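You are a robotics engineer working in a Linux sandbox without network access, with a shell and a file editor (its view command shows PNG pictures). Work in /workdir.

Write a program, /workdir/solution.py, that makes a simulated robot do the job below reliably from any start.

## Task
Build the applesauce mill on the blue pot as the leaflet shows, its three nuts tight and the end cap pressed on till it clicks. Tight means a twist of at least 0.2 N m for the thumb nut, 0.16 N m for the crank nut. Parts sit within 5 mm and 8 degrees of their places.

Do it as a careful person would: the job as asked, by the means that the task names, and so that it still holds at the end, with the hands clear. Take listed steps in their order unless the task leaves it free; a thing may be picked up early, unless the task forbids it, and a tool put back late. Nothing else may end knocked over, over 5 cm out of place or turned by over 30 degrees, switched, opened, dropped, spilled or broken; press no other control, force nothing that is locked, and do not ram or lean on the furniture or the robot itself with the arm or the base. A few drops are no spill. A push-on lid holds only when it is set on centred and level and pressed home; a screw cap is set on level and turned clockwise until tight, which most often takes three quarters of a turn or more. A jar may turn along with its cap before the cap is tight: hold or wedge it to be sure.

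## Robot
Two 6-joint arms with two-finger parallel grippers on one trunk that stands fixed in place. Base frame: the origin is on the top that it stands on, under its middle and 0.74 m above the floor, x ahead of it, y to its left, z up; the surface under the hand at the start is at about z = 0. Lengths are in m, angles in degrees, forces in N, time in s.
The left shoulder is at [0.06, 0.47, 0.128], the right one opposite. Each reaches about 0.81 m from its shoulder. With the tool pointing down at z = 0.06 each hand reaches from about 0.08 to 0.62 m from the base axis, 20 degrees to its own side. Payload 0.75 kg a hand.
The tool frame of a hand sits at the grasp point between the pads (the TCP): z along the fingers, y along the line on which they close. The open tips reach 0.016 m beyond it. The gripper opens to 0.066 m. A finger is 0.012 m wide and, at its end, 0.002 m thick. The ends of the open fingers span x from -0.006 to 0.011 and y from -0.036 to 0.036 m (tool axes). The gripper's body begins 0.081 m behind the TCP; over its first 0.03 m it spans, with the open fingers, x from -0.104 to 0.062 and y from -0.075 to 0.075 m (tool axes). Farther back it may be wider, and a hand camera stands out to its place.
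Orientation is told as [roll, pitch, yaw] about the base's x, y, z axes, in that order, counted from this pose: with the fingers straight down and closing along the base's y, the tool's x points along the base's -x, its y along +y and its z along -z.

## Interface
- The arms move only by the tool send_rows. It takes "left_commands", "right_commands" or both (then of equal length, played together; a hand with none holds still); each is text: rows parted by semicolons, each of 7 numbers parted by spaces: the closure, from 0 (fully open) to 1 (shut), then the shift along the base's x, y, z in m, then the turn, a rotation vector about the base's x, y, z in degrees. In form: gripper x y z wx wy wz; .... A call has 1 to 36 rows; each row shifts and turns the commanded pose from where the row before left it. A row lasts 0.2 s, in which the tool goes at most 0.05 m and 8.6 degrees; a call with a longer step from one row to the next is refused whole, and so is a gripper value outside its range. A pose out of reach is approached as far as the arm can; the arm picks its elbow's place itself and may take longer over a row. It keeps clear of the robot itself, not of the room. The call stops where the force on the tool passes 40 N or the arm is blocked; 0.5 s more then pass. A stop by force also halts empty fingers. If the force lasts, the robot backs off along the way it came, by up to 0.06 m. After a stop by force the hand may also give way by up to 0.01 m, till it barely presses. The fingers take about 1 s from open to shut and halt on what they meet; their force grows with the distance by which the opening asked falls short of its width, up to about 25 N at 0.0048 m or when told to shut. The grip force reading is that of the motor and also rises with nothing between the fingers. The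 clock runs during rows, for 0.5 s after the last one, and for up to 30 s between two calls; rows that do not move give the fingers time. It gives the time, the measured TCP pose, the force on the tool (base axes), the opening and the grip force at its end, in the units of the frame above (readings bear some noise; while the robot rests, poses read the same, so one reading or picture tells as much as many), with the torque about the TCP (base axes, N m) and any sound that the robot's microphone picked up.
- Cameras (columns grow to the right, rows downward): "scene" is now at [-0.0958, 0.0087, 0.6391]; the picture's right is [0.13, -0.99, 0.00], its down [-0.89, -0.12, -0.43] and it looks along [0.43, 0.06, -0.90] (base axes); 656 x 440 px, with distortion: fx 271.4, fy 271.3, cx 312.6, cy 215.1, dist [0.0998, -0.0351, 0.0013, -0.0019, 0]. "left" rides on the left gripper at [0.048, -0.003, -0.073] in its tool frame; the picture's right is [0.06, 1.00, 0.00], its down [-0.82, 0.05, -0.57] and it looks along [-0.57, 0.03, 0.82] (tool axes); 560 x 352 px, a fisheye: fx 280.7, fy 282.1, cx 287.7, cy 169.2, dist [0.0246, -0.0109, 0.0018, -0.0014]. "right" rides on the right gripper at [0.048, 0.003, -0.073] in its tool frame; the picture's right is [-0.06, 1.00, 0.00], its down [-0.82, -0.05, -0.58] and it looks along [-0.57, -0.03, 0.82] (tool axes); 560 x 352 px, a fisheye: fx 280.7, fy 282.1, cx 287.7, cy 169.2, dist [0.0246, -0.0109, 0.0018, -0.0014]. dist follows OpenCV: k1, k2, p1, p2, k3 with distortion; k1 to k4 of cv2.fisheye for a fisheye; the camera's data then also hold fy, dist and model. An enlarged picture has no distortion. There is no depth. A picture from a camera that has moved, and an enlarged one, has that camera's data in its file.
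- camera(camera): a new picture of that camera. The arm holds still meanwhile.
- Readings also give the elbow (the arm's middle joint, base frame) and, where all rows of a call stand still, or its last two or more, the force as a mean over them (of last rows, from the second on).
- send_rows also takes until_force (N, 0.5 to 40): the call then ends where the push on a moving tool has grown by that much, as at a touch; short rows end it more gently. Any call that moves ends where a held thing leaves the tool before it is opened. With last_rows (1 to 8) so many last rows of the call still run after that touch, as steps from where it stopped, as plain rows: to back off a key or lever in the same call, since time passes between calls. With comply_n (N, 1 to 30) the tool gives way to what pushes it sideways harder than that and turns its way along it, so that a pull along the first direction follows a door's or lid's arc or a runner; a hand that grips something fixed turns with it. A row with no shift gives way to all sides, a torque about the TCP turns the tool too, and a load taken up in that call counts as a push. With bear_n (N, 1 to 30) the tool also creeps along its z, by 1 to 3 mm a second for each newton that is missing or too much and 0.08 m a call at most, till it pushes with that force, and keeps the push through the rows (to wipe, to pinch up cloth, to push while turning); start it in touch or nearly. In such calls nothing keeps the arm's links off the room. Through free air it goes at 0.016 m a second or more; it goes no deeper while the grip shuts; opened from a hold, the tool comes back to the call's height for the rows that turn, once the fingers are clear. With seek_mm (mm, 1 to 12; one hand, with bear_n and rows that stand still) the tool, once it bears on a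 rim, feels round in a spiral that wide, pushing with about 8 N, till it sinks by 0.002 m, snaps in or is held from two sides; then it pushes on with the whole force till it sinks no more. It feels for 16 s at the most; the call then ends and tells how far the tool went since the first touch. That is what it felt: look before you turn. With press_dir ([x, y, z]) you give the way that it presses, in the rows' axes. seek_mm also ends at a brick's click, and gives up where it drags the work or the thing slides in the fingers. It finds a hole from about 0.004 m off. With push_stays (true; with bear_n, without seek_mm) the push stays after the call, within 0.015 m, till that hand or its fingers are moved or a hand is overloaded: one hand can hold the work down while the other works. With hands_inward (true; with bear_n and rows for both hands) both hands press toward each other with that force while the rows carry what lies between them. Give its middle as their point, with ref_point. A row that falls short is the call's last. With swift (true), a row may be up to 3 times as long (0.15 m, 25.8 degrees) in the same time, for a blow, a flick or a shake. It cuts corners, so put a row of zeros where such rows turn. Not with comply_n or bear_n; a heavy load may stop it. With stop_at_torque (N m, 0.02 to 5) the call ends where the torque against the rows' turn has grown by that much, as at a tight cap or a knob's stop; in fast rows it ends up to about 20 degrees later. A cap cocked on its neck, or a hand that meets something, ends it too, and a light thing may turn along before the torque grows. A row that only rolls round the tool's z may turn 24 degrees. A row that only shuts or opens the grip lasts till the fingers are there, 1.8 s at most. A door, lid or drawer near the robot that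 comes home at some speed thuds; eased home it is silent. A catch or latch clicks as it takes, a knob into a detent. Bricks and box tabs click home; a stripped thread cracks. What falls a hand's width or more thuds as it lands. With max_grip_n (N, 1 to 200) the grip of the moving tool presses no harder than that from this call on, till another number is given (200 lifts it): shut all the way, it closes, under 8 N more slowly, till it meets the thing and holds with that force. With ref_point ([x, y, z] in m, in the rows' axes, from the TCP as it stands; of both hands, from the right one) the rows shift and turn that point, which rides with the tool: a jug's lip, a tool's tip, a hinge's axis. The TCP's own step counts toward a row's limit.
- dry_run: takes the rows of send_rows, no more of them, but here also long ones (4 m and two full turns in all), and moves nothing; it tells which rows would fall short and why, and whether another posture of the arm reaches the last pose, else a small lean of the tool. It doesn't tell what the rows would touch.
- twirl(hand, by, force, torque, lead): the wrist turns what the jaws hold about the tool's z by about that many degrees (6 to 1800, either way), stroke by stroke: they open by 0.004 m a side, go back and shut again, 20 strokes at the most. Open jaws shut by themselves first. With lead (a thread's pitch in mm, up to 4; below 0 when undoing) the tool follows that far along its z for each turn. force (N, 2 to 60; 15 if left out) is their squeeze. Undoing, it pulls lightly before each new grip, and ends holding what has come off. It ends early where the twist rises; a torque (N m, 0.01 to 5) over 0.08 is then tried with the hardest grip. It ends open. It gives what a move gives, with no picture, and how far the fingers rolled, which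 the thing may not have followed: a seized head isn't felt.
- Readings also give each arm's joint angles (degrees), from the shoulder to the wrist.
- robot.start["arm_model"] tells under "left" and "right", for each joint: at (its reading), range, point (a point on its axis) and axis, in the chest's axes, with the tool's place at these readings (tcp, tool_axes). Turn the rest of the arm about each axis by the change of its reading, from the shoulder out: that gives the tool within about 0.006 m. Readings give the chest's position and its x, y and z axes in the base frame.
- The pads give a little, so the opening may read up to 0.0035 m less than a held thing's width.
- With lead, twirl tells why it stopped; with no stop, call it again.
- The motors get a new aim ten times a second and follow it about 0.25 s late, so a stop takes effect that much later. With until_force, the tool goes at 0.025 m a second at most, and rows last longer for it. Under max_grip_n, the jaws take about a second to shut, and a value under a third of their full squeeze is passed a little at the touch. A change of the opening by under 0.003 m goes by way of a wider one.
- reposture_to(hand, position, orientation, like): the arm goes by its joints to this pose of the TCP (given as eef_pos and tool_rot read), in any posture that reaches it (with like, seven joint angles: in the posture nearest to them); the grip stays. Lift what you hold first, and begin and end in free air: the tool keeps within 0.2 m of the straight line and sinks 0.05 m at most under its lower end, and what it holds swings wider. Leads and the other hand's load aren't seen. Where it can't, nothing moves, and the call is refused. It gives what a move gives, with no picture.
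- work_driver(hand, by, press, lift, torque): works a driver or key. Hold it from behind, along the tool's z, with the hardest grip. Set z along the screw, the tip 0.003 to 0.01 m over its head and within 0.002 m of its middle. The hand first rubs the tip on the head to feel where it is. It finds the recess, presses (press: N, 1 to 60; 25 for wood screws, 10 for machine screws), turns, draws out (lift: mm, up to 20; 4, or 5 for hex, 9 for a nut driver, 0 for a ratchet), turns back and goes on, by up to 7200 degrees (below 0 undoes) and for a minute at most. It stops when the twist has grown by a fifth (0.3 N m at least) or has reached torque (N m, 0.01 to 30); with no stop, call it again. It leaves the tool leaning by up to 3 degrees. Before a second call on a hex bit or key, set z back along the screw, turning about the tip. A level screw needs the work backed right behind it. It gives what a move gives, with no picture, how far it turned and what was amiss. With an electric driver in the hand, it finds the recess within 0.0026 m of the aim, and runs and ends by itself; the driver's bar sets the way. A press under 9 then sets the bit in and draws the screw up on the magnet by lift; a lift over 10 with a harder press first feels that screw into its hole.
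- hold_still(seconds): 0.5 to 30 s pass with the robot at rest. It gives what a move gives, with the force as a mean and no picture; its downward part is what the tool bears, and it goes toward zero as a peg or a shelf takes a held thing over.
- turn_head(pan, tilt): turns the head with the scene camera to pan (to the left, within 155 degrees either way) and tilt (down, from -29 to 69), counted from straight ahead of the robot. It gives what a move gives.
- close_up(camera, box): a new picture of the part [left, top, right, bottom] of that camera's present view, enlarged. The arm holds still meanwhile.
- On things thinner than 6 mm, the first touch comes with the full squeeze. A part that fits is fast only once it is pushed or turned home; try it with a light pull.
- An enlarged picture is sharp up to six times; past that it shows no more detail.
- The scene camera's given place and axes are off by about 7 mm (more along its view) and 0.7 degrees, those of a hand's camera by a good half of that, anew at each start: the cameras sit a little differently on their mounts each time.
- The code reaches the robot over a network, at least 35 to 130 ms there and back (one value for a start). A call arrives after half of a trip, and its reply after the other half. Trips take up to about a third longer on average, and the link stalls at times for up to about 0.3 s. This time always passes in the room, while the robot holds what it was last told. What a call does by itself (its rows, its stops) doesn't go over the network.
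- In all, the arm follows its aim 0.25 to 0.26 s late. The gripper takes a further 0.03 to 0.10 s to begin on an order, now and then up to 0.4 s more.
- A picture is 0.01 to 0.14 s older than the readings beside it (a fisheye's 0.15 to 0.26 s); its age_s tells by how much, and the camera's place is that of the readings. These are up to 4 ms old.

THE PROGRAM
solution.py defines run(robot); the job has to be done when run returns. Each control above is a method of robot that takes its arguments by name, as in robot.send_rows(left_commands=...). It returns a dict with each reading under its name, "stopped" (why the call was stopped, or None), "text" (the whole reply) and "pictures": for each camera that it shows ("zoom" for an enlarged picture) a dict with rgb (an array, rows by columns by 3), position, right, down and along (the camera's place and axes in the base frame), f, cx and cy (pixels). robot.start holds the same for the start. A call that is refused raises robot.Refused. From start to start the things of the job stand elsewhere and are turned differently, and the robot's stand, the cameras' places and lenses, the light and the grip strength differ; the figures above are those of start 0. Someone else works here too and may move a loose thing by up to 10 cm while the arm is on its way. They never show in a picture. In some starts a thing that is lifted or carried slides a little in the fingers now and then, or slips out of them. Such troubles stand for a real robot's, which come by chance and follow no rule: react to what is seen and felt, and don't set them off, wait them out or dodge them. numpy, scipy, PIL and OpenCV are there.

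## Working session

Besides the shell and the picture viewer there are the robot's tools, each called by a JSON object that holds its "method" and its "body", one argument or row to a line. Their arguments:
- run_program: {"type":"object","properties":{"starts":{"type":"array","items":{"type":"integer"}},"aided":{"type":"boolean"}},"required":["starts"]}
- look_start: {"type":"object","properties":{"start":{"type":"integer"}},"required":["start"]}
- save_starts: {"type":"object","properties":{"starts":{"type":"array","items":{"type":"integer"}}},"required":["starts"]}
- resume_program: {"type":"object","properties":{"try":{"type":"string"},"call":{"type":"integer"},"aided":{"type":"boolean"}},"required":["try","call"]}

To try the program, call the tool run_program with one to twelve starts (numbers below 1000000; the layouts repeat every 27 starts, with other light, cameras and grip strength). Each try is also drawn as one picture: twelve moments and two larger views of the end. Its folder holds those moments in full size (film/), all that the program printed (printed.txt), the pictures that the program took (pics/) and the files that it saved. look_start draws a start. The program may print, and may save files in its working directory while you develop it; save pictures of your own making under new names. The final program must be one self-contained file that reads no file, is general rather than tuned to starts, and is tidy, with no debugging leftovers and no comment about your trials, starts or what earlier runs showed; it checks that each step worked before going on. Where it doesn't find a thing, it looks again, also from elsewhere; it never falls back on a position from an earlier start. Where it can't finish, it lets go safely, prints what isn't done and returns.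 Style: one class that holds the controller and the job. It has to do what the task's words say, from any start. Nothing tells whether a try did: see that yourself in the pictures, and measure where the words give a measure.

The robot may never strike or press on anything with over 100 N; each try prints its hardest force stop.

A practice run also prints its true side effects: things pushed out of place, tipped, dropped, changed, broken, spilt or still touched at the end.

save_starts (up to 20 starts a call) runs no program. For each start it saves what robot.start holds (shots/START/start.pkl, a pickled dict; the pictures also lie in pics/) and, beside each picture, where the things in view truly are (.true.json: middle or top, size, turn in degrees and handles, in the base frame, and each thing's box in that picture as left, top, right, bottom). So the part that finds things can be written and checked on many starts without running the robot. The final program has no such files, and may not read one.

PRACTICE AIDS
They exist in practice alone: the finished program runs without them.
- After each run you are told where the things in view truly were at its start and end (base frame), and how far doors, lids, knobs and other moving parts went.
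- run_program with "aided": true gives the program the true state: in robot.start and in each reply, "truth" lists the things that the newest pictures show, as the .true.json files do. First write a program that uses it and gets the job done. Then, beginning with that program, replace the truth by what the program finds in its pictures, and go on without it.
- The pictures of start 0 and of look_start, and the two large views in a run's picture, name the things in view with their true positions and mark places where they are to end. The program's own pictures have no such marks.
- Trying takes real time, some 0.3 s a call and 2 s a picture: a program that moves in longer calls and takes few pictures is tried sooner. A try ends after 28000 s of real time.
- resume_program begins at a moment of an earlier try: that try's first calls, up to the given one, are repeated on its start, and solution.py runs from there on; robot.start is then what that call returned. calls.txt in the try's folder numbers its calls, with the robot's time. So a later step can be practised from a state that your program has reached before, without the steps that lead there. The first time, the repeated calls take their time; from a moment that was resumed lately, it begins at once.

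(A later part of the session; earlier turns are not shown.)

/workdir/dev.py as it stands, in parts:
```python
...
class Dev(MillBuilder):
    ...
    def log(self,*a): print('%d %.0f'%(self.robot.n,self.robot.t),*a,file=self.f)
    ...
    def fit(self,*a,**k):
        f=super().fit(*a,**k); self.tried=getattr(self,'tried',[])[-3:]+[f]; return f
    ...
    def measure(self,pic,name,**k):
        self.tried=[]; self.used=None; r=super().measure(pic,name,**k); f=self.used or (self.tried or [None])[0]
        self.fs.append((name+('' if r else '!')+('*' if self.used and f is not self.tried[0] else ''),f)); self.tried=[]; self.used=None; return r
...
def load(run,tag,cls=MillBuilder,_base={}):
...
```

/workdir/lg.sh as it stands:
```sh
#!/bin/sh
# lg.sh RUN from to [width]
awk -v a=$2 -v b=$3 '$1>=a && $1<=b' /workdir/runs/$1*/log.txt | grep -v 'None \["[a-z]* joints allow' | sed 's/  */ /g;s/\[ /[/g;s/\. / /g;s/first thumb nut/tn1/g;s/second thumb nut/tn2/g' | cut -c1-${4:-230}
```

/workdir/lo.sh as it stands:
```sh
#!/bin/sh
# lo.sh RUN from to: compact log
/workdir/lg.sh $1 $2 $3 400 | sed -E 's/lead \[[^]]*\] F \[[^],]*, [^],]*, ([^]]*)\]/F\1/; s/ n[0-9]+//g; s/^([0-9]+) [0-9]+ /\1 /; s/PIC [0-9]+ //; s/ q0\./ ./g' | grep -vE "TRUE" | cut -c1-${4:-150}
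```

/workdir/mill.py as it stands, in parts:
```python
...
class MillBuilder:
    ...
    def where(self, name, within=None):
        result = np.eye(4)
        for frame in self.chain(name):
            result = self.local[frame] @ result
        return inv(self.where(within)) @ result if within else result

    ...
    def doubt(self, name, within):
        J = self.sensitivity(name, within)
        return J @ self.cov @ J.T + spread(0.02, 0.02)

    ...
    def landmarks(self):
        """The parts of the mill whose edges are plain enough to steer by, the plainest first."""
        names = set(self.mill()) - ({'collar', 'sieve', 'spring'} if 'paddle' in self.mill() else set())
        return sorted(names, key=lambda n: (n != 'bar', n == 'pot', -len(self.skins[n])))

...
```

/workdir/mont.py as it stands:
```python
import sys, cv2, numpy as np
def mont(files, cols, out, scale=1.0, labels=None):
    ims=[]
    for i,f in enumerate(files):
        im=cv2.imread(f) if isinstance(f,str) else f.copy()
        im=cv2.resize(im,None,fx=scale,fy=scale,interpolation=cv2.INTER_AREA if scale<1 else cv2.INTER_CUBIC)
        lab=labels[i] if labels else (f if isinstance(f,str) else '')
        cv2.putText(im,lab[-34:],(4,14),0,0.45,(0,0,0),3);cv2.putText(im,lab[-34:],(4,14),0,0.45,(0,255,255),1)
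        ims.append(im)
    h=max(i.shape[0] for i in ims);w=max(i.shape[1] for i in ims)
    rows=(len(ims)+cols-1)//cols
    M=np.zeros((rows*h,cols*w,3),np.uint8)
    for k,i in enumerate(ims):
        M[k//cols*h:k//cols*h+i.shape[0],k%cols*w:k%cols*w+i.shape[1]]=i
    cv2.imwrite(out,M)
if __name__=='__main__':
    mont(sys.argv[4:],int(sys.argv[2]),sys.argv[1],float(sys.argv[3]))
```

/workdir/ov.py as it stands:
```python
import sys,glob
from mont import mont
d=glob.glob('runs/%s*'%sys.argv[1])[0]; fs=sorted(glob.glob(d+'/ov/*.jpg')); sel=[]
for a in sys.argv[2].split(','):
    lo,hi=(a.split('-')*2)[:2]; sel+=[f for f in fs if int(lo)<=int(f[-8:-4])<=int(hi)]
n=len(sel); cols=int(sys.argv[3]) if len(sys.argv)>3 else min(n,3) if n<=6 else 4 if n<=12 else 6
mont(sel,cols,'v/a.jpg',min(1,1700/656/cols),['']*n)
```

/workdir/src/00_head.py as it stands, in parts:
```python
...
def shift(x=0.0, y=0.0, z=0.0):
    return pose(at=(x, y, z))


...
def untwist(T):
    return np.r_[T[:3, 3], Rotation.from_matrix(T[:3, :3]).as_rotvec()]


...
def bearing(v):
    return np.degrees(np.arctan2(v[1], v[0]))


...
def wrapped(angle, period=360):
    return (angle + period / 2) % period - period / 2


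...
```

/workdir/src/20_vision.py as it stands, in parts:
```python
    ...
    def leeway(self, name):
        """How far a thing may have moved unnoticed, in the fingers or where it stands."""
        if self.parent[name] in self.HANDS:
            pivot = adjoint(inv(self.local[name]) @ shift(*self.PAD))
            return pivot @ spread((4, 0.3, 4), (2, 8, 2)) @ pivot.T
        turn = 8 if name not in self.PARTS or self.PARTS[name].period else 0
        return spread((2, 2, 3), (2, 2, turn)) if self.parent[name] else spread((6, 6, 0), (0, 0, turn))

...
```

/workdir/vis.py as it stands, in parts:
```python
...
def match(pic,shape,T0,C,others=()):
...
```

View /workdir/v/a.jpg

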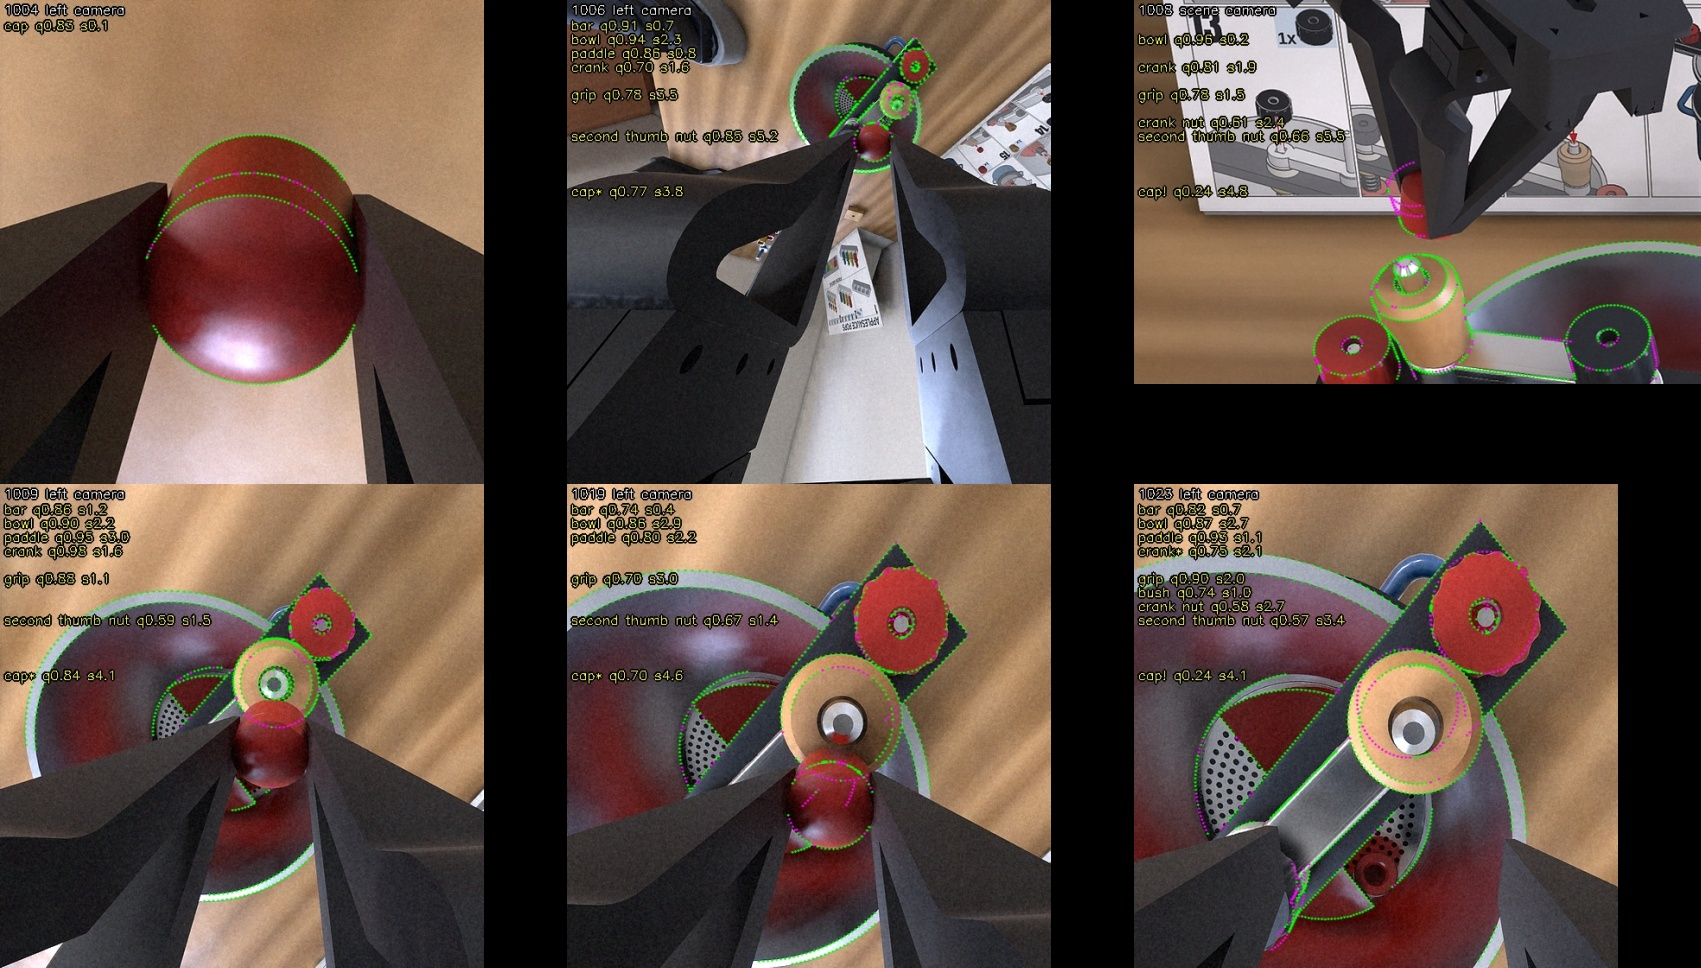

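```bash
cd /workdir && cat > t_held.py <<'E'
from dev import *
import glob,re
for run in sys.argv[1:]:
  for d in sorted(glob.glob('runs/%s*'%run)):
    r=d[5:]
    for l in open(d+'/log.txt'):
        mm=re.match(r'\d+ \d+ +PIC (\d+) (\w+) +(.*)',l)
        if not mm: continue
        for name in re.findall(r'([a-z ]+)[*!]+ q',mm[3].split('; ')[-1]):
            name=name.strip(); m=load(r,int(mm[1]))
            if m.parent.get(name) not in m.HANDS or name not in m.local: continue
            cam=m.pic['camera']
            for n in m.landmarks():
                if n!=name and len(mm[3].split('; '))>1: m.measure(m.pic,n)
            T,D=m.where(name,cam),m.doubt(name,cam)
            f=m.fit(m.pic,name,T,D); gs=[g for g in (m.fit(m.pic,name,T,D+m.leeway(name)) for _ in range(2)) if g]
            if not f or not gs: continue
            g=max(gs,key=lambda g:g['quality']); P=inv(m.local[name])@shift(*m.PAD)
            st=untwist(inv(P)@inv(T)@g['pose']@P)*[1e3,1e3,1e3,57,57,57]
            print(r[2]+r[9:],mm[1],cam[0],name[-9:],'q%.2f s%.1f n%d'%(f['quality'],f['surprise'],len(f['support'])),'-> q%.2f s%.1f n%d'%(g['quality'],g['surprise'],len(g['support'])),'dE %.0f'%((g['support']-.55).sum()-(f['support']-.55).sum()),'x%.1f z%.1f a%.0f'%tuple(st[[0,2,4]]),'!' if name+'!' in l else '',flush=True)
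E
(OMP_NUM_THREADS=1 python3 t_held.py 034 > /tmp/a.txt & OMP_NUM_THREADS=1 python3 t_held.py 033 032 > /tmp/b.txt; wait); wc -l /tmp/a.txt /tmp/b.txt; cat /tmp/a.txt /tmp/b.txt | awk '{print $3,$4}' | sort | uniq -c | tr '\n' ';'; echo; cat /tmp/a.txt | awk '$3!="s"'
```

```text
   99 /tmp/a.txt
  140 /tmp/b.txt
  239 total
      7 l bar;      5 l bowl;     15 l bush;     20 l cap;      4 l collar;     11 l crank;      6 l grip;      9 l paddle;      2 l sieve;     25 l spring;     13 l thumb;      2 l washer;      3 r bar;      1 r cap;     12 r collar;      4 r crank;      2 r grip;     13 r spindle;     11 r spring;      3 s bar;      8 s bowl;      2 s bush;      6 s cap;     10 s collar;      5 s crank;      6 s grip;     14 s paddle;      1 s sieve;      9 s spindle;      6 s spring;      4 s thumb;
4193 234 r spring q0.49 s2.4 n396 -> q0.58 s0.7 n402 dE 38 x1.7 z-1.4 a-4 
4193 257 l spring q0.69 s1.5 n148 -> q0.77 s1.3 n171 dE 17 x0.0 z-2.8 a-9 
4193 345 r bar q0.26 s0.9 n418 -> q0.91 s0.7 n407 dE 268 x0.1 z2.6 a-0 
4193 796 r crank nut q0.10 s0.1 n316 -> q0.67 s0.6 n306 dE 178 x0.8 z2.3 a0 
4197 374 l bar q0.66 s6.8 n167 -> q0.91 s1.2 n165 dE 40 x0.2 z4.8 a0 
4197 531 l thumb nut q0.67 s3.7 n125 -> q0.78 s1.0 n123 dE 13 x-0.8 z2.2 a-6 
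4197 934 r grip q0.66 s0.6 n467 -> q0.77 s0.3 n485 dE 54 x0.1 z-0.2 a1 
4197 1006 l cap q0.53 s0.8 n41 -> q0.66 s3.7 n50 dE 7 x4.4 z-7.4 a-20 
4197 1009 l cap q0.69 s1.3 n119 -> q0.84 s4.1 n114 dE 16 x11.8 z9.4 a9 
4197 1019 l cap q0.15 s1.3 n136 -> q0.71 s3.8 n56 dE 63 x-13.9 z-2.5 a4 
4208 60 l collar q0.74 s5.0 n160 -> q0.78 s0.5 n155 dE 5 x0.9 z-0.1 a-0 
4208 203 r spindle q0.46 s2.2 n215 -> q0.55 s2.2 n218 dE 20 x-0.3 z4.0 a-0 
4208 1113 l cap q0.59 s1.0 n51 -> q0.75 s3.8 n64 dE 11 x4.6 z-7.4 a-21 
4208 1141 l cap q0.50 s2.9 n128 -> q0.73 s2.5 n146 dE 33 x6.3 z-7.8 a2 
4208 1144 l cap q0.38 s0.9 n34 -> q0.76 s3.3 n48 dE 16 x-8.5 z10.2 a-2 
4209 168 r spindle q0.48 s4.3 n194 -> q0.59 s1.9 n192 dE 22 x-1.7 z-3.7 a3 
4209 264 r spring q0.50 s0.3 n393 -> q0.66 s0.6 n395 dE 60 x0.4 z-1.5 a1 
4209 287 l spring q0.57 s0.9 n127 -> q0.70 s1.1 n125 dE 16 x-0.3 z0.1 a1 
4209 418 l thumb nut q0.47 s7.6 n69 -> q0.75 s1.1 n65 dE 19 x-3.3 z0.6 a2 
4209 708 l bush q0.65 s1.3 n225 -> q0.83 s0.9 n229 dE 42 x0.4 z-0.7 a-7 
4209 765 r crank nut q0.13 s0.1 n315 -> q0.68 s0.8 n309 dE 173 x-3.2 z0.0 a-1 
4210 148 r spindle q0.49 s4.4 n159 -> q0.64 s1.0 n158 dE 24 x1.2 z3.9 a0 
4210 284 l spring q0.66 s1.3 n99 -> q0.82 s0.7 n109 dE 18 x0.0 z-0.4 a-5 
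4210 420 l thumb nut q0.78 s4.3 n65 -> q0.80 s0.8 n67 dE 2 x-1.0 z0.0 a1 
4210 676 l bush q0.81 s6.0 n134 -> q0.82 s0.8 n129 dE 0 x0.3 z2.7 a1 
4210 745 l crank q0.73 s4.1 n183 -> q0.77 s0.3 n184 dE 7 x0.0 z-0.2 a-2 
4210 1043 r grip q0.30 s0.4 n524 -> q0.67 s0.2 n524 dE 193 x-0.4 z0.1 a-0 
4212 200 l paddle q0.70 s4.1 n213 -> q0.70 s0.9 n216 dE -1 x-0.4 z-1.7 a1 
4212 360 l bar q0.28 s2.5 n358 -> q0.83 s2.4 n323 dE 186 x-1.9 z4.4 a1 
4212 488 l thumb nut q0.72 s10.4 n66 -> q0.82 s0.9 n63 dE 6 x-3.4 z0.5 a-0 
4212 502 l thumb nut q0.35 s5.0 n148 -> q0.71 s1.1 n153 dE 54 x-0.3 z-2.7 a6 
4212 535 l thumb nut q0.51 s2.2 n149 -> q0.67 s1.0 n153 dE 25 x0.4 z-2.2 a6 
4212 549 l thumb nut q0.40 s2.2 n145 -> q0.65 s0.8 n147 dE 36 x0.4 z-1.4 a6 
4212 561 l thumb nut q0.55 s2.4 n142 -> q0.70 s0.6 n141 dE 22 x0.1 z-0.9 a3 
4212 595 l thumb nut q0.42 s2.2 n142 -> q0.73 s0.7 n141 dE 43 x0.2 z-0.8 a5 
4212 608 l thumb nut q0.26 s3.8 n123 -> q0.76 s1.6 n118 dE 60 x-5.2 z0.2 a-7 
4212 646 l thumb nut q0.28 s1.6 n141 -> q0.74 s0.9 n144 dE 65 x0.1 z-0.9 a6 
4213 104 l sieve q0.20 s2.9 n235 -> q0.88 s6.4 n296 dE 178 x-0.1 z25.3 a-0 
4213 288 l spring q0.65 s1.1 n71 -> q0.71 s1.0 n70 dE 4 x-3.4 z1.7 a-1 
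4213 291 l spring q0.58 s1.0 n122 -> q0.71 s1.7 n116 dE 15 x-1.1 z3.1 a-1 
4213 308 l spring q0.50 s1.9 n80 -> q0.60 s0.8 n85 dE 9 x0.8 z-1.3 a-5 
4214 77 l crank q0.58 s1.6 n424 -> q0.81 s1.7 n433 dE 99 x1.0 z-3.0 a2 
4214 165 r spindle q0.47 s2.6 n181 -> q0.59 s1.6 n182 dE 21 x1.3 z2.0 a-1 
4214 256 l paddle q0.67 s1.2 n214 -> q0.80 s1.4 n210 dE 27 x-0.4 z0.7 a1 
4214 277 r spring q0.47 s0.2 n389 -> q0.59 s0.9 n410 dE 47 x0.5 z-1.9 a-4 
4214 316 l spring q0.67 s1.7 n81 -> q0.80 s1.6 n97 dE 14 x-0.3 z-2.5 a-9 
4214 431 l bar q0.83 s9.7 n327 -> q0.90 s1.5 n328 dE 21 x1.2 z-0.4 a1 
4214 820 r crank nut q0.10 s0.1 n295 -> q0.68 s0.7 n294 dE 170 x0.9 z2.3 a-2 
4220 233 r spring q0.53 s1.8 n403 -> q0.64 s0.7 n406 dE 42 x1.6 z-1.6 a-3 
4220 255 l spring q0.59 s2.3 n75 -> q0.72 s1.9 n75 dE 10 x-4.6 z3.0 a-9 
4220 275 l spring q0.52 s1.7 n88 -> q0.62 s1.5 n98 dE 10 x0.6 z-1.8 a-2 
4220 992 l grip q0.64 s2.0 n214 -> q0.73 s0.5 n218 dE 21 x-0.1 z0.0 a-2 
4224 52 r collar q0.77 s4.0 n153 -> q0.78 s0.9 n153 dE 2 x-1.1 z-1.7 a1 
4228 83 l bowl q0.73 s4.8 n322 -> q0.74 s0.8 n320 dE 3 x0.2 z-2.3 a-0 
4228 238 r spring q0.55 s1.0 n421 -> q0.62 s0.8 n438 dE 30 x0.7 z-1.7 a-5 
4228 241 r spring q0.47 s0.3 n384 -> q0.61 s0.2 n386 dE 52 x-0.4 z0.2 a-0 
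4228 296 l washer q0.82 s3.6 n145 -> q0.86 s0.8 n142 dE 4 x-0.1 z1.8 a3 
4228 1173 l cap q0.59 s1.5 n51 -> q0.68 s3.3 n67 dE 7 x4.6 z-8.1 a-17 
4228 1176 l cap q0.68 s1.0 n128 -> q0.85 s4.4 n124 dE 21 x13.3 z7.6 a9 
4228 1184 l cap q0.11 s1.6 n141 -> q0.85 s3.4 n112 dE 95 x6.7 z-11.3 a3 
4228 1196 l cap q0.15 s3.0 n69 -> q0.29 s1.1 n63 dE 11 x2.1 z2.0 a-6 !
4228 1197 l cap q0.12 s0.6 n125 -> q0.47 s3.7 n315 dE 28 x9.2 z-8.9 a9 !
4228 1198 l cap q0.18 s2.5 n89 -> q0.30 s1.0 n81 dE 13 x1.7 z1.8 a-6 !
4228 1199 l cap q0.20 s2.6 n121 -> q0.24 s1.1 n110 dE 9 x1.4 z2.2 a-6 
4233 114 l bowl q0.46 s1.4 n326 -> q0.72 s1.3 n326 dE 86 x1.4 z4.7 a1 
4233 180 r spindle q0.53 s8.1 n195 -> q0.58 s3.0 n195 dE 9 x2.0 z7.5 a-1 
4233 310 l spring q0.47 s0.3 n107 -> q0.76 s1.2 n132 dE 37 x0.9 z-3.4 a-4 
4233 698 l bush q0.81 s0.6 n135 -> q0.92 s0.4 n135 dE 14 x0.1 z-0.2 a1 
4233 1025 l grip q0.59 s2.0 n242 -> q0.73 s1.1 n250 dE 36 x0.8 z-0.9 a-2 
```

```bash
cd /workdir && ./lg.sh 034_start208 1150 1175 170 | grep -v TRUE; for r in 193 209 210 212 213 214 220 224 233; do n=$(grep -m1 'heard: snap' runs/034_start$r/log.txt | cut -d' ' -f1); p=$(grep -m1 'SAVE press' runs/034_start$r/log.txt | cut -d' ' -f1); echo "$r snap $n press $p" $(./lo.sh 034_start$r $((n-2)) $((n+1)) | grep mv | sed -E 's/.*err \[[^ ]* [^ ]* ([^]]*)\] (F[^ ]*).*/z\1 \2/'); done
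```

```text
1150 1622 mv l 1 err [1.4 1.4 -1.2] lead [-0.2 -0.3 0.1 -0.1 0.2 -0.1] F [7.7, -5.1, 3.0] op 0.0169 off [1.7 -1.2 20.3 -0.1 0.1 0.1]
1151 1623 mv l 1 err [-0.4 -0.2 0.3] lead [-0.1 -0.1 0.1 -0.1 0.2 -0.1] F [8.2, -6.0, 6.1] op 0.0169 off [-0.3 0.4 20.1 -0.1 0 -0 ]
1152 1624 mv l 2 err [-0.7 -1.1 1.1] lead [0.2 -0 0.7 0.1 -0.3 0.2] F [2.9, -4.2, 3.2] op 0.0169 off [-1.3 0.5 16.1 0.1 0.2 0 ]
1153 1626 mv l 2 err [-0.6 -0.3 -0.6] lead [0.2 -0.8 0.4 0.3 -0.3 0.3] F [11.3, -8.2, 5.6] op 0.0169 off [-0.3 0.6 8.5 0.3 -0 0.2]
1154 1627 mv l 2 err [-1.2 -0.8 2.7] lead [0.1 -0.6 0.5 0.1 -0.2 0.3] F [12.2, -7.3, 7.0] op 0.0169 off [-1.2 1 2.1 -0.3 0.1 -0 ]
1155 1628 TEXT send_rows None ['heard: snap']
1155 1628 mv l 2 err [-1 0.7 2.2] lead [0.2 0.9 0.3 -0.1 -0.2 0.2] F [7.8, -5.2, 14.3] op 0.0169 off [0.4 1 -0.8 -0.3 -0 0 ]
1156 1628 PIC 1156 left bar q0.95 s0.8 n182; bowl q0.88 s4.6 n238; paddle q0.89 s1.8 n57; grip q0.75 s3.0 n59; bush q0.74 s1.6 n21; tn1 q0.78 s1.5 n87; pot q0.77 s0.7 n22
1156 1628 off [-0.36 -0.6 1.18 1.33 -2.12 0.55]
1158 1630 TEXT send_rows None ['heard: pop']
1159 1633 mv l 5 err [-3 -0.7 1.1] lead [0.2 0.9 -0.4 -0.1 0 0.1] F [-11.1, 8.0, -8.4] op 0.0319 off [-0.5 -0.1 1.5 1.3 -2.1 0.6]
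1160 1633 REFIND crank [-0 -0 0.] 1.0s
1160 1633 PIC 1160 left bar q0.93 s1.1 n260; bowl q0.88 s3.4 n245; paddle q0.91 s2.6 n77; crank q0.51 s1.6 n30; grip! q0.32 s4.0 n141; tn1 q0.76 s2.0 n132; pot q0.80 s0.6
1160 1633 off [6.48 -0.55 -0.74 0.94 -1.7 0.45]
1160 1633 SAVE press wall 2886
1161 1636 roll 64 to 60 T 0.03 lead [0 0.8 -0.3 0.1 0 0.3] 0.0338
1162 1636 PIC 1162 left bar q0.90 s1.5 n250; bowl q0.84 s4.3 n305; paddle q0.85 s2.7 n36; crank* q0.69 s3.8 n107; grip q0.46 s3.8 n151; bush q0.51 s3.3 n103; crank nut q0
1163 1638 mv l 4 err [0.1 2.5 -1.5] lead [-0.2 -0.7 -0.2 0.1 -0 -0.1] F [10.6, -7.9, 5.3] op 0.0338
1164 1639 mv l 1 err [-0.9 0.6 -1.4] lead [-0 0.1 -0.4 -0.1 0.1 0 ] F [0.2, 1.1, -2.5] op 0.0338
1165 1640 mv l 2 err [-1.1 -0.6 2.1] lead [0.1 0.9 0.4 -0.1 -0.1 0.1] F [3.0, -0.3, 5.4] op 0.0338
1166 1640 REFIND crank [0 0 0.] 1.9s
1166 1640 PIC 1166 left bar q0.89 s1.7 n205; bowl q0.90 s1.7 n291; paddle q0.86 s3.0 n38; crank! q0.38 s1.9 n131; grip q0.63 s2.5 n236; bush q0.67 s0.8 n82; crank nut q0.
1167 1644 mv l 1 err [-1.2 -2.2 -0.9] lead [0.2 0.6 -0.2 -0.1 0 0.1] F [-9.1, 6.6, -7.0] op 0.0338
1168 1645 mv l 1 err [-0.2 -0.7 -0.9] lead [0.2 -0.6 0.4 -0.1 -0.1 0.1] F [3.5, -4.2, 2.1] op 0.0338
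1170 1647 mv l 1 err [0.9 -0.2 2.1] lead [-0.2 -0 0.8 0.1 -0.3 0.1] F [4.7, -4.0, 6.5] op 0.0167
1171 1648 mv l 1 err [0.9 -0 4 ] lead [-0.2 -0.1 1.1 0 -0.6 0.1] F [4.6, -3.9, 9.4] op 0.0167
1172 1649 TEXT send_rows None ['heard: snap']
1172 1649 mv l 1 err [1.6 0.7 3.9] lead [-0.3 0.3 0.9 -0.4 -0.4 0 ] F [6.9, -1.7, 13.9] op 0.0167
1175 1653 mv l 4 err [0.9 -0.9 -1.4] lead [-0.2 0.6 -0.2 0.1 0.1 0.1] F [-7.8, 6.6, -6.5] op 0.0338
193 snap 1079 press 1067 z0.6 F14.6 z1 F11.7
209 snap 1074 press 1060 z3.9 F9.3 z5.8 F8.8 z5.6 F16.7
210 snap 1141 press 1131 z2 F9.6 z2.7 F15.0 z3.6 F16.9
212 snap 1411 press 1419 z1.1 F4.2 z1.2 F4.9 z1.2 F15.0
213 snap 1006 press 1011 z0.2 F4.3 z0 F4.2 z1.2 F10.9
214 snap 1140 press 1128 z5.9 F8.7 z6.8 F11.6 z7.8 F16.3
220 snap 1034 press 1025 z0.7 F10.3 z1.6 F15.5
224 snap 1069 press 1057 z2 F10.3 z2.7 F13.2 z3.5 F13.0
233 snap 1064 press 1069 z-0.2 F4.4 z1.5 F12.2 z5.6 F19.9
```

```bash
cd /workdir && ./lo.sh 034_start212 484 522 150; python3 ov.py 034_start212 486,488,490,491,502,646 3
```

```text
485 mv l 4 err [0.1 0.2 -4.4] F-5.2 op 0.0245
486 left tn1 .63 s1.1
486 HELD tn1 [-1.34 0.09 -1.58 -0.1 0.03 0.02] 0.0245
486 SAVE held tn1 wall 842
487 mv l 16 err [0.1 1 0.1] F3.3 op 0.0232 off [12.1 -2.2 41 0.1 -0.1 -0 ]
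488 left bar .78 s3.6; bowl .78 s2.8; paddle .68 s2.1; spindle .56 s1.9; tn1* .82 s0.9
488 off [12.58 -5.55 41.78 -0.18 -0.81 3.31]
489 mv l 2 err [-0.8 0.9 1.7] F4.7 op 0.0232 off [5.6 -9.3 28.7 -0.1 -0.2 0.1]
490 scene bar .43 s1.5; bowl! .30 s2.6; tn1 .74 s3.2
490 off [5.71 -8.21 29.7 -0.08 -0.15 -0.85]
491 left bar .79 s2.1; bowl .50 s1.1; tn1 .77 s1.2
491 off [4.95 -8.11 29.08 0.19 0.12 -0.75]
491 LINE tn1 11
492 mv l 2 err [-0.5 -0.3 -2.6] F3.9 op 0.0232 off [-0.7 -0.1 18.3 0.3 0.5 -0.4]
493 mv l 1 err [-0.7 0.3 -1.1] F4.1 op 0.0232 off [-0.6 0.5 16.9 0.1 0.1 0.1]
494 mv l 1 err [-1 -0.2 -0.4] F0.0 op 0.0232 off [-1 0.1 15.6 -0.1 0.1 0.1]
495 mv l 1 err [0.3 -0.4 1.3] F4.5 op 0.0232 off [0.2 -0.6 15.8 -0.4 -0.1 0.1]
496 mv l 1 err [-1 1 -0.9] F4.1 op 0.0232 off [-0.7 1.3 12.6 0.2 0 0 ]
497 mv l 1 err [0.3 0.2 -0.5] F-4.9 op 0.0232 off [0.4 0.1 12.5 0.3 0.1 0.1]
498 mv l 2 err [0.4 0.3 4.5] F14.7 op 0.0232 off [0.6 0 12 -0.4 -0.2 0.1]
499 mv l 2 err [1.3 0.1 4.9] F18.8 op 0.0232 off [1.5 -0.5 10 -0.7 -0.7 -0.1]
500 mv l 2 err [1.7 -0.2 5.3] F18.2 op 0.0232 off [1.8 -1 8.4 -0.8 -0.8 -0.1]
501 mv l 2 err [1.6 -0.2 5.2] F13.1 op 0.0232 off [1.7 -0.9 8.3 -0.8 -0.8 -0.1]
502 left bar .75 s0.9; bowl .90 s2.1; tn1* .71 s1.1
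502 off [0.36 -0.78 9.96 5.02 2.34 -0.26]
503 mv l 2 err [-1.1 -0.6 -1.5] F-4.6 op 0.0232 off [-0.9 -0.9 16.5 5.2 2.5 -0.3]
503 LINE tn1 10.0
504 mv l 1 err [-0.2 0.7 -2.2] F3.2 op 0.0232 off [-0.1 0.9 17.7 0.6 0.1 -0.2]
505 mv l 1 err [0.1 0.2 0.4] F2.5 op 0.0232 off [0.1 0.1 17.3 -0.1 -0 0 ]
506 mv l 1 err [-0.3 -0.1 -0.3] F4.0 op 0.0232 off [-0.3 -0.1 14.7 -0.3 0.1 0 ]
507 mv l 2 err [0.1 0.1 2 ] F4.6 op 0.0232 off [0.2 -0 11.7 -0.2 -0.2 0 ]
508 mv l 2 err [2.3 -0.2 5.8] F16.9 op 0.0232 off [2.3 -1.1 10.7 -0.6 -0.8 -0 ]
509 left bar .74 s0.8; bowl .74 s1.7; paddle .71 s4.9; tn1 .66 s0.6
509 off [1.24 0.28 10.85 -0.07 -1.06 0.57]
510 mv l 2 err [-0.1 -0.7 -2.8] F-5.7 op 0.0232 off [0.9 -0.4 16 -0.2 -1 0.6]
510 LINE tn1 10.8
511 mv l 1 err [0.5 0.7 1.4] F-5.2 op 0.0232 off [0.8 0.4 22.3 -0.4 -0.2 0.2]
512 mv l 1 err [-0.2 0.9 0.6] F4.5 op 0.0232 off [0.1 0.9 18.4 -0 -0.1 -0 ]
513 mv l 1 err [-0.8 -0 -0.9] F4.9 op 0.0232 off [-0.8 0.3 14.9 0.3 0.2 -0.1]
514 mv l 1 err [-0.5 0.3 0.3] F2.5 op 0.0232 off [-0.4 0.5 14.6 0.3 0.2 -0.1]
515 mv l 1 err [0.8 -0.4 -0.3] F3.9 op 0.0232 off [0.7 -0.7 13.1 -0.2 -0 -0 ]
516 mv l 1 err [0.5 0 -0.8] F1.8 op 0.0232 off [0.5 -0.1 12 0.1 -0.1 0.1]
517 mv l 2 err [0.5 -0.1 4.8] F11.0 op 0.0232 off [0.6 -0.4 11.9 -0.4 -0.4 0 ]
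518 mv l 2 err [3.4 0.4 5.4] F16.8 op 0.0232 off [3.5 -0.9 10.4 -0.9 -0.8 0.1]
519 left bar .73 s1.0; bowl .80 s2.2; paddle .91 s2.5; tn1 .65 s0.7
519 off [2.23 -1.54 10.38 -0.45 -0.61 1.21]
520 mv l 2 err [0.3 -1.1 -3.2] F-4.9 op 0.0232 off [2.2 -2.8 15.2 -0.6 -0.5 1.2]
521 mv l 4 err [1.8 -1.2 -1.8] F1.0 op 0.0232 off [1.5 -1.6 39.2 -0.1 -0.1 0.1]
522 left bar .82 s2.1; bowl .79 s2.3; paddle .72 s2.9; spindle .55 s1.8; tn1 .75 s2.4
522 off [3.18 -1.2 38.69 0.66 0.2 1.14]
```

View /workdir/v/a.jpg

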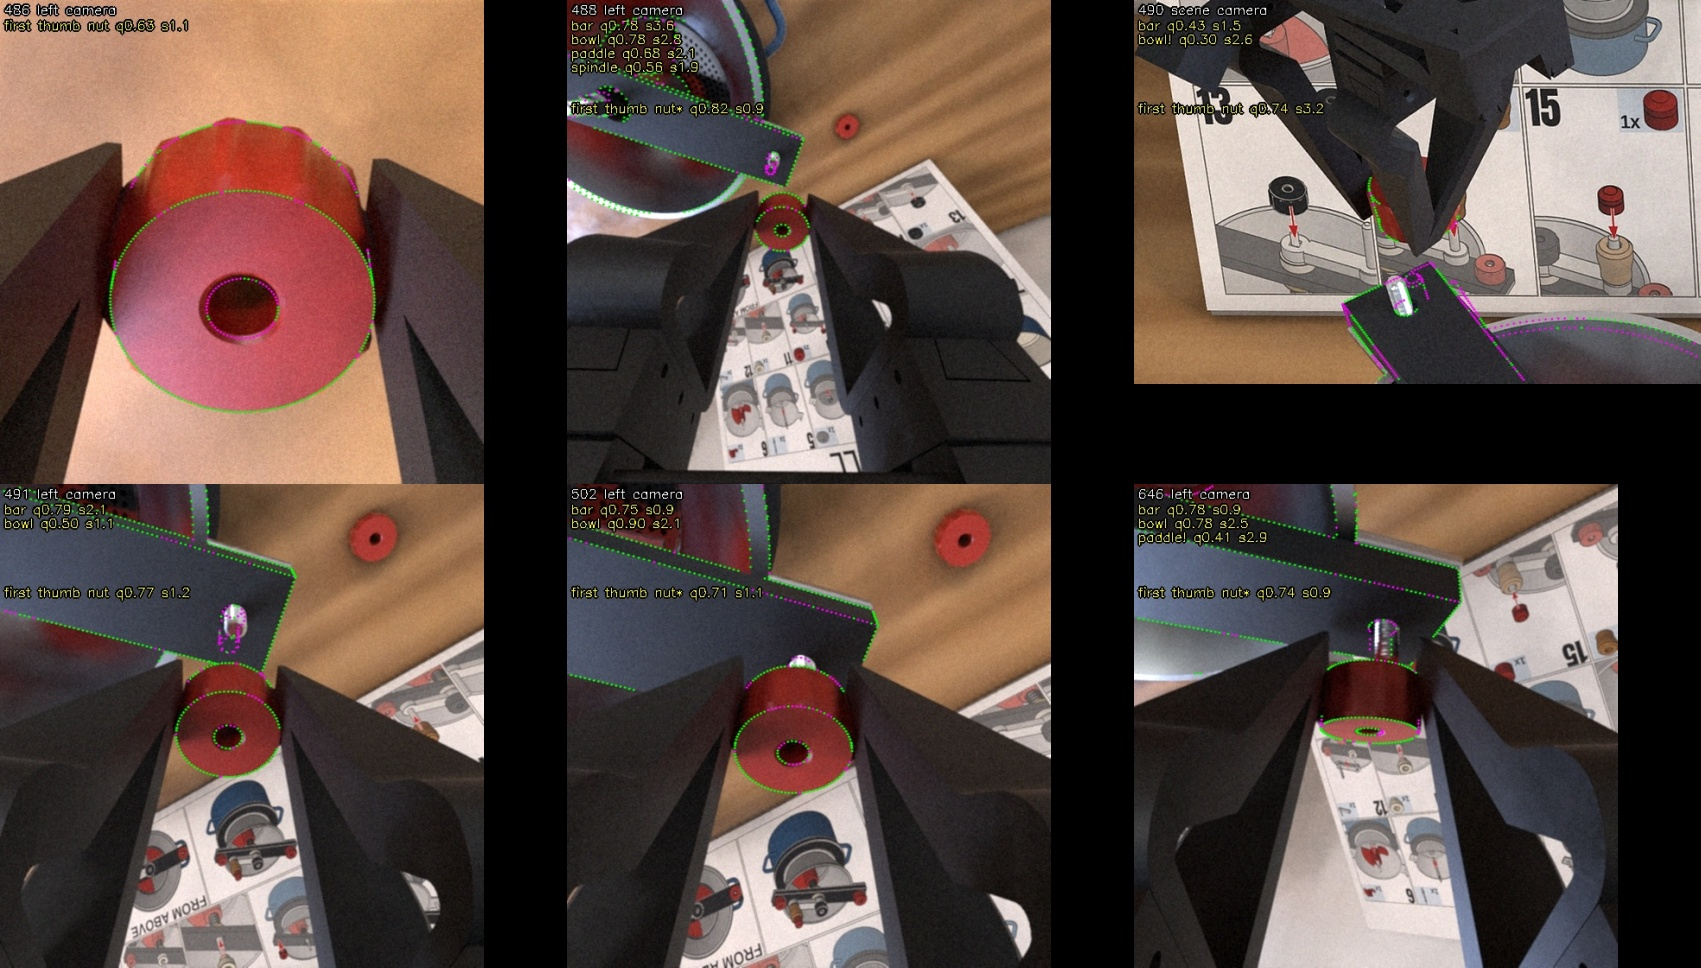

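```bash
cd /workdir && for d in runs/034* runs/033*; do echo ${d#runs/} $(grep 'TRUE bar' $d/log.txt | head -4 | sed -E 's/.*tilt ([0-9.]*) (\[[^]]*\]) \|.*/t\1 \2/') $(grep -m1 'TRUE washer' $d/log.txt | sed -E 's/.*tilt ([0-9.]*) (\[[^]]*\]) \|.*/washer t\1 \2/'); done;  ./lo.sh 034_start212 355 380 150
```

```text
034_start193 t0 [0.153, 0.163] t0 [0.153, 0.163] t0 [0.153, 0.163] t0 [0.153, 0.163] washer t0 [0.145, 0.152]
034_start197 t0 [0.153, 0.163] t0 [0.153, 0.163] t0 [0.153, 0.163] t0 [0.153, 0.163] washer t0 [0.145, 0.152]
034_start208 t0 [0.153, 0.163] t0 [0.153, 0.163] t0 [0.153, 0.163] t0 [0.153, 0.163] washer t0 [0.145, 0.152]
034_start209 t0 [0.153, 0.163] t0 [0.153, 0.163] t0 [0.153, 0.163] t0 [0.153, 0.163] washer t0 [0.145, 0.152]
034_start210 t0 [0.153, 0.163] t0 [0.153, 0.163] t0 [0.153, 0.163] t0 [0.153, 0.163] washer t0 [0.145, 0.152]
034_start212 t0 [0.153, 0.163] t0 [0.153, 0.163] t0 [0.153, 0.163] t0 [0.153, 0.163] washer t0 [0.145, 0.152]
034_start213 t0 [0.153, 0.163] t0 [0.153, 0.163] t0 [0.153, 0.163] t0 [0.153, 0.163] washer t0 [0.145, 0.152]
034_start214 t0 [0.153, 0.163] t0 [0.153, 0.163] t0 [0.153, 0.163] t0 [0.153, 0.163] washer t0 [0.145, 0.152]
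034_start220 t0 [0.153, 0.163] t0 [0.153, 0.163] t0 [0.153, 0.163] t0 [0.153, 0.163] washer t0 [0.145, 0.152]
034_start224 t0 [0.153, 0.163] t0 [0.153, 0.163] t0 [0.153, 0.163] t0 [0.153, 0.163] washer t0 [0.145, 0.152]
034_start228 t0 [0.153, 0.163] t0 [0.153, 0.163] t0 [0.153, 0.163] t0 [0.153, 0.163] washer t0 [0.145, 0.152]
034_start233 t0 [0.153, 0.163] t0 [0.153, 0.163] t0 [0.153, 0.163] t0 [0.153, 0.163] washer t0 [0.145, 0.152]
033_start190 t0 [0.153, 0.163] t0 [0.153, 0.163] t0 [0.153, 0.163] t0 [0.153, 0.163] washer t0 [0.145, 0.152]
033_start192 t0 [0.153, 0.163] t0 [0.153, 0.163] t0 [0.153, 0.163] t0 [0.153, 0.163] washer t0 [0.145, 0.152]
033_start193
033_start196 t0 [0.153, 0.163] t0 [0.153, 0.163] t0 [0.153, 0.163] t0 [0.153, 0.163] washer t0 [0.145, 0.152]
033_start197
033_start198 t0 [0.153, 0.163] t0 [0.153, 0.163] t0 [0.153, 0.163] t0 [0.153, 0.163] washer t0 [0.145, 0.152]
033_start201 t0 [0.153, 0.163] t0 [0.153, 0.163] t0 [0.153, 0.163] t0 [0.153, 0.163] washer t0 [0.145, 0.152]
033_start202 t0 [0.153, 0.163] t0 [0.153, 0.163] t0 [0.153, 0.163] t0 [0.153, 0.163] washer t0 [0.145, 0.152]
033_start204 t0 [0.153, 0.163] t0 [0.153, 0.163] t0 [0.153, 0.163] t0 [0.153, 0.163] washer t0 [0.145, 0.152]
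033_start205 t0 [0.153, 0.163] t0 [0.153, 0.163] t0 [0.153, 0.163] t0 [0.153, 0.163] washer t0 [0.145, 0.152]
033_start206 t0 [0.153, 0.163] t0 [0.153, 0.163] t0 [0.153, 0.163] t0 [0.153, 0.163] washer t0 [0.145, 0.152]
033_start211 t0 [0.153, 0.163] t0 [0.153, 0.163] t0 [0.153, 0.163] t0 [0.153, 0.163] washer t0 [0.145, 0.152]
355 left bar .88 s1.8
355 HELD bar [-1.82 0.06 -0.79 -0.2 -0.09 -0.31] 0.0315
355 SAVE held bar wall 699
356 mv l 18 err [1.1 0.3 -0.9] F5.2 op 0.0315 off [41.6 42.7 68.4 0 0.2 -0.2]
357 left bowl .52 s2.6; paddle .57 s1.6; bar .87 s2.5
357 off [42.36 44.29 67.59 0.29 0.53 3.64]
358 mv l 2 err [-1.5 1 -1.8] F6.4 op 0.0315 off [43.2 40.3 53.4 -0.8 -0 0.4]
359 REFIND bar [0 0 -0.] 0.9s
359 scene bowl .73 s2.8; paddle .75 s2.6; spindle .64 s0.9; washer .86 s1.0; pot .85 s1.0; bar* .85 s3.0
359 off [44 41.32 57.06 -3.23 1.3 3.55]
360 REFIND bar [0 -0 0.] 1.0s
360 left bowl .75 s2.8; paddle .58 s1.1; bar* .84 s2.4
360 off [42.71 40.49 53.75 -1.03 0.18 0.1 ]
360 LINE bar 39
361 mv l 8 err [-0.4 0.6 0.3] F4.6 op 0.0315 off [0 -0.8 49.3 -0.2 -0 -0.4]
362 mv l 1 err [0.4 0.5 1.1] F5.0 op 0.0315 off [-0.6 -0 47.1 0.5 -0.1 -0.3]
363 mv l 1 err [-0 1.5 1.3] F3.3 op 0.0315 off [-0.9 -1.2 45.3 0.1 0.2 0.2]
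364 mv l 1 err [-0.2 0.4 0.4] F3.7 op 0.0315 off [-0 -0.4 42.9 0 -0 0.2]
365 mv l 2 err [0.5 -0.1 0.2] F3.8 op 0.0315 off [-0.3 0.4 38.1 0.1 -0 0.2]
366 mv l 2 err [0.5 -0.4 -1.7] F3.6 op 0.0315 off [-0.1 0.7 29.4 0.1 -0 0.1]
367 mv l 2 err [0.3 -0.4 2 ] F15.6 op 0.0315 off [0 0.6 22.4 0.3 -0 0 ]
368 mv l 2 err [0.2 -0.4 9 ] F20.3 op 0.0315 off [0 0.8 22.4 1.2 0 0.1]
369 left bowl .91 s2.1; paddle .74 s2.0; spindle! .34 s0.6; bar .82 s1.7
369 off [-1.29 2.35 21.67 1.29 -0.46 0.5 ]
370 mv l 2 err [0.4 -0.8 -2.8] F-6.8 op 0.0315 off [-1.1 3.3 26.9 1.5 -0.4 0.5]
370 LINE bar 21.7
371 mv l 1 err [0.5 0.1 0.2] F-6.5 op 0.0315 off [-0.4 0.3 31.8 0.5 -0 0.2]
372 mv l 1 err [0.6 -0.3 1.2] F-0.3 op 0.0315 off [-0.3 0.6 29.9 0.1 0.1 -0 ]
373 mv l 1 err [-0.4 -0.5 1.5] F4.0 op 0.0315 off [0.6 0.1 28.2 -0.1 0 -0.2]
374 mv l 1 err [-0.8 -0.2 -1.6] F4.4 op 0.0315 off [0.8 -0.4 23.6 -0.3 0 -0 ]
375 mv l 1 err [-0.3 0.2 -0.8] F3.7 op 0.0315 off [0.2 -0.4 23.3 -0.3 -0.2 0.1]
376 mv l 2 err [0.4 -0.1 -1.8] F2.9 op 0.0315 off [-0.2 0.3 16.5 0 -0.1 0.1]
377 mv l 2 err [0.4 -0.2 0.8] F3.6 op 0.0315 off [-0.2 0.4 10.3 0.2 -0.1 0.1]
378 mv l 2 err [0.1 0.1 -0.8] F5.7 op 0.0315 off [-0.1 -0.1 0.5 -0.2 -0.1 0.1]
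379 left bowl .85 s2.3; paddle .72 s1.2; spindle .50 s2.3; bar .78 s0.6
379 off [-0.35 0.28 0.33 -0.16 0.1 -0.37]
```

```bash
cd /workdir && ./lg.sh 034_start214 368 380 170; ./lg.sh 034_start214 858 875 190
```

```text
369 525 PIC 369 scene bowl q0.85 s2.9 n750; paddle q0.55 s1.6 n243; spindle q0.71 s2.3 n136; washer q0.82 s0.4 n209
369 525 off [0.42 1.08 -0.23 0.14 -0.45 -2.12]
369 525 TRUE pot [0.312, 0.062, 0.04] yaw -173.0 tilt 0 [0.0, 0.08] | est [317.8 63.5 0.1] yaw 3.0 tilt 0.3
369 525 TRUE collar [0.312, 0.062, 0.083] yaw -116.0 tilt 0 [0.074, 0.092] | est [318.3 64.2 73.6] yaw -26.7 tilt 0.3
369 525 TRUE bowl [0.311, 0.062, 0.125] yaw -148.0 tilt 0 [0.074, 0.175] | est [317.2 63 73.6] yaw 32.5 tilt 0.3
369 525 TRUE sieve [0.312, 0.062, 0.089] yaw 82.0 tilt 0 [0.078, 0.1] | est [318 63.8 77.6] yaw 17.6 tilt 0.3
369 525 TRUE spindle [0.312, 0.062, 0.139] yaw -15.0 tilt 0 [0.084, 0.193] | est [318 63.8 83.6] yaw 73.8 tilt 0.3
369 525 TRUE paddle [0.312, 0.062, 0.102] yaw -16.0 tilt 0 [0.082, 0.122] | est [318 63.8 81.6] yaw 162.0 tilt 0.3
369 525 TRUE spring [0.312, 0.062, 0.134] yaw -47.0 tilt 0 [0.122, 0.145] | est [318.2 63.7 121.6] yaw 178.7 tilt 0.3
369 525 TRUE washer [0.312, 0.062, 0.149] yaw 27.0 tilt 0 [0.145, 0.152] | est [318.3 63.7 144.6] yaw -61.9 tilt 0.3
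369 525 SAVE before bar wall 723
369 525 PICK bar right tilt 15
370 532 mv r 18 err [0.6 -0.1 1.5] lead [0.2 1.1 0.4 0.1 -0.1 -0.1] F [3.0, 0.9, 3.9] op 0.066
371 532 PIC 371 right bar q0.88 s3.6 n332
372 534 mv r 4 err [-0.7 1.1 1 ] lead [-0 1.1 0.3 0.1 0 0.1] F [3.0, 1.8, 3.9] op 0.0459
373 534 PIC 373 right bar q0.89 s1.0 n492
374 535 mv r 1 err [-1.4 0.5 -1 ] lead [-0.2 1.1 -0.2 0 0.1 -0.1] F [2.9, 2.1, 3.8] op 0.0459
375 536 mv r 2 err [-1.2 -1.4 -0.2] lead [-0.1 1.1 -0.1 0 -0.1 -0.1] F [4.5, 3.1, 11.2] op 0.0462
376 537 mv r 1 err [-0.8 -1.4 1.7] lead [0.2 1.1 -0.4 -0.1 -0.1 -0.1] F [-15.2, -11.3, 8.9] op 0.0469
377 538 mv r 1 err [-0.8 -1.2 1.7] lead [0.2 1.1 -0.4 -0.1 -0.1 0.1] F [-15.1, -11.6, 13.2] op 0.0475
378 539 mv r 1 err [-0.5 -1.1 1.7] lead [0.2 1.1 -0.3 -0.1 -0.1 0.1] F [-21.7, -18.8, 15.8] op 0.0482
379 540 TEXT send_rows stopped in row 1 (right hand): the force on the tool passed its limit at 40 N (the readings are from after the stop); the commanded pose is now the
379 540 MISHAP RuntimeError('the right arm was stopped: stopped in row 1 (right hand): the force on the tool passed its limit at 40 N (the readings are from after the sto
379 540 SAVE mishap 379 wall 738
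858 1209 mv l 1 err [-0.5 -0.4 0.1] lead [-0.1 1 -0.4 0.1 0.2 -0.1] F [0.2, 1.3, 1.7] op 0.0419
860 1218 roll -164 to -6 T -0.03 lead [-0.2 0.2 -0.2 -0.1 0.4 -0.1] 0.0267
863 1222 mv l 4 err [-0.2 0.5 1.7] lead [-0 1 -0.4 -0 0.1 0.1] F [-10.3, 15.7, -10.4] op 0.0419
864 1222 PIC 864 left bar q0.95 s1.1 n300; bowl q0.94 s1.5 n237; paddle q0.84 s3.1 n83; bush q0.57 s1.0 n66; crank nut q0.66 s3.9 n156; tn2 q0.52 s2.2 n16; crank q0.76 s2.1 n257
865 1228 mv l 20 err [-0 -0.8 0.3] lead [0.2 -0.4 0.3 0.1 -0.1 0.1] F [3.9, 3.5, 3.4] op 0.0419
867 1236 mv r 14 err [-1 0.3 -0.6] lead [0.1 1 -0.4 0.1 0.1 -0.1] F [-11.5, -8.4, 0.4] op 0.0502
868 1236 REFIND bar [-0 0 -54.] 1.0s
868 1236 REFIND crank [0 0 -0.] 1.6s
868 1236 PIC 868 right bar q0.52 s2.0 n213; bowl! q0.29 s1.7 n337; crank nut! q0.19 s2.3 n98; tn1! q0.18 s1.1 n75; crank! q0.10 s1.2 n195
869 1242 mv r 11 err [3.8 0.6 -4.7] lead [0.2 -0.7 0.4 0.1 -0.1 -0.1] F [6.4, 9.0, -6.0] op 0.0502
870 1243 TEXT send_rows None ['right hand out of reach, approached as far as the arm can: row 1 (row 1: joint 6 at its end (1 is at the shoulder); short by 0.004 m and 1.0 degrees)']
870 1243 mv r 1 err [2.7 -0.6 -2.2] lead [0.2 -0.7 0.4 0.1 0.1 -0.1] F [5.1, 9.3, -3.2] op 0.0502
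871 1244 mv r 1 err [2.6 -0.9 -2 ] lead [0.2 -0.7 0.4 0.1 0.1 -0.1] F [4.6, 7.8, -4.9] op 0.0502
872 1244 REFIND bar [0 0 81.] 0.9s
872 1244 REFIND crank [-0 0 0.] 1.6s
872 1244 PIC 872 right bar q0.92 s2.3 n148; bowl! q0.13 s0.9 n217; bush q0.50 s2.4 n69; crank nut! q0.32 s2.7 n96; tn2! q0.24 s1.1 n56; crank* q0.56 s2.3 n255
873 1250 TEXT send_rows None ['right hand out of reach, approached as far as the arm can: row 14 (row 14: joint 2 at its end (1 is at the shoulder); short by 0.027 m and 7.0 degrees)']
873 1250 MISHAP RuntimeError('the right arm falls short of its goal')
873 1250 SAVE mishap 873 wall 1966
```

```bash
cd /workdir && cat > t_tmp.py <<'E'
from dev import *
import glob
for d in sorted(glob.glob('runs/034*')):
    print(d[5:],[round(wrapped(bearing(load(d[5:],t).local['bar'][:,0]),180),1) for t in('held_first_thumb_nut','tighten_first_thumb_nut','held_second_thumb_nut','held_bush','held_cap')])
E
python3 t_tmp.py; python3 ov.py 034_start214 371,373,864,868,872 3
```

```text
034_start193 [np.float64(-0.2), np.float64(-0.1), np.float64(0.2), np.float64(0.2), np.float64(0.5)]
034_start197 [np.float64(-0.0), np.float64(-0.4), np.float64(-0.4), np.float64(0.1), np.float64(0.1)]
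034_start208 [np.float64(-0.1), np.float64(0.3), np.float64(-0.2), np.float64(-0.5), np.float64(-0.2)]
034_start209 [np.float64(-0.1), np.float64(-0.4), np.float64(-0.0), np.float64(-0.5), np.float64(0.2)]
034_start210 [np.float64(0.0), np.float64(0.5), np.float64(-0.0), np.float64(0.9), np.float64(0.0)]
034_start212 [np.float64(2.0), np.float64(0.1), np.float64(-0.1), np.float64(-0.2), np.float64(-0.3)]
034_start213 [np.float64(-0.6), np.float64(-0.1), np.float64(-0.2), np.float64(-1.3), np.float64(-0.0)]
034_start214 [np.float64(2.1), np.float64(0.5), np.float64(-0.1), np.float64(-0.7), np.float64(0.2)]
034_start220 [np.float64(-0.0), np.float64(0.3), np.float64(0.3), np.float64(0.1), np.float64(0.2)]
034_start224 [np.float64(0.0), np.float64(0.4), np.float64(-0.4), np.float64(0.1), np.float64(0.2)]
034_start228 [np.float64(0.1), np.float64(0.4), np.float64(0.3), np.float64(0.4), np.float64(0.5)]
034_start233 [np.float64(-0.0), np.float64(0.4), np.float64(0.1), np.float64(-0.2), np.float64(0.1)]
```

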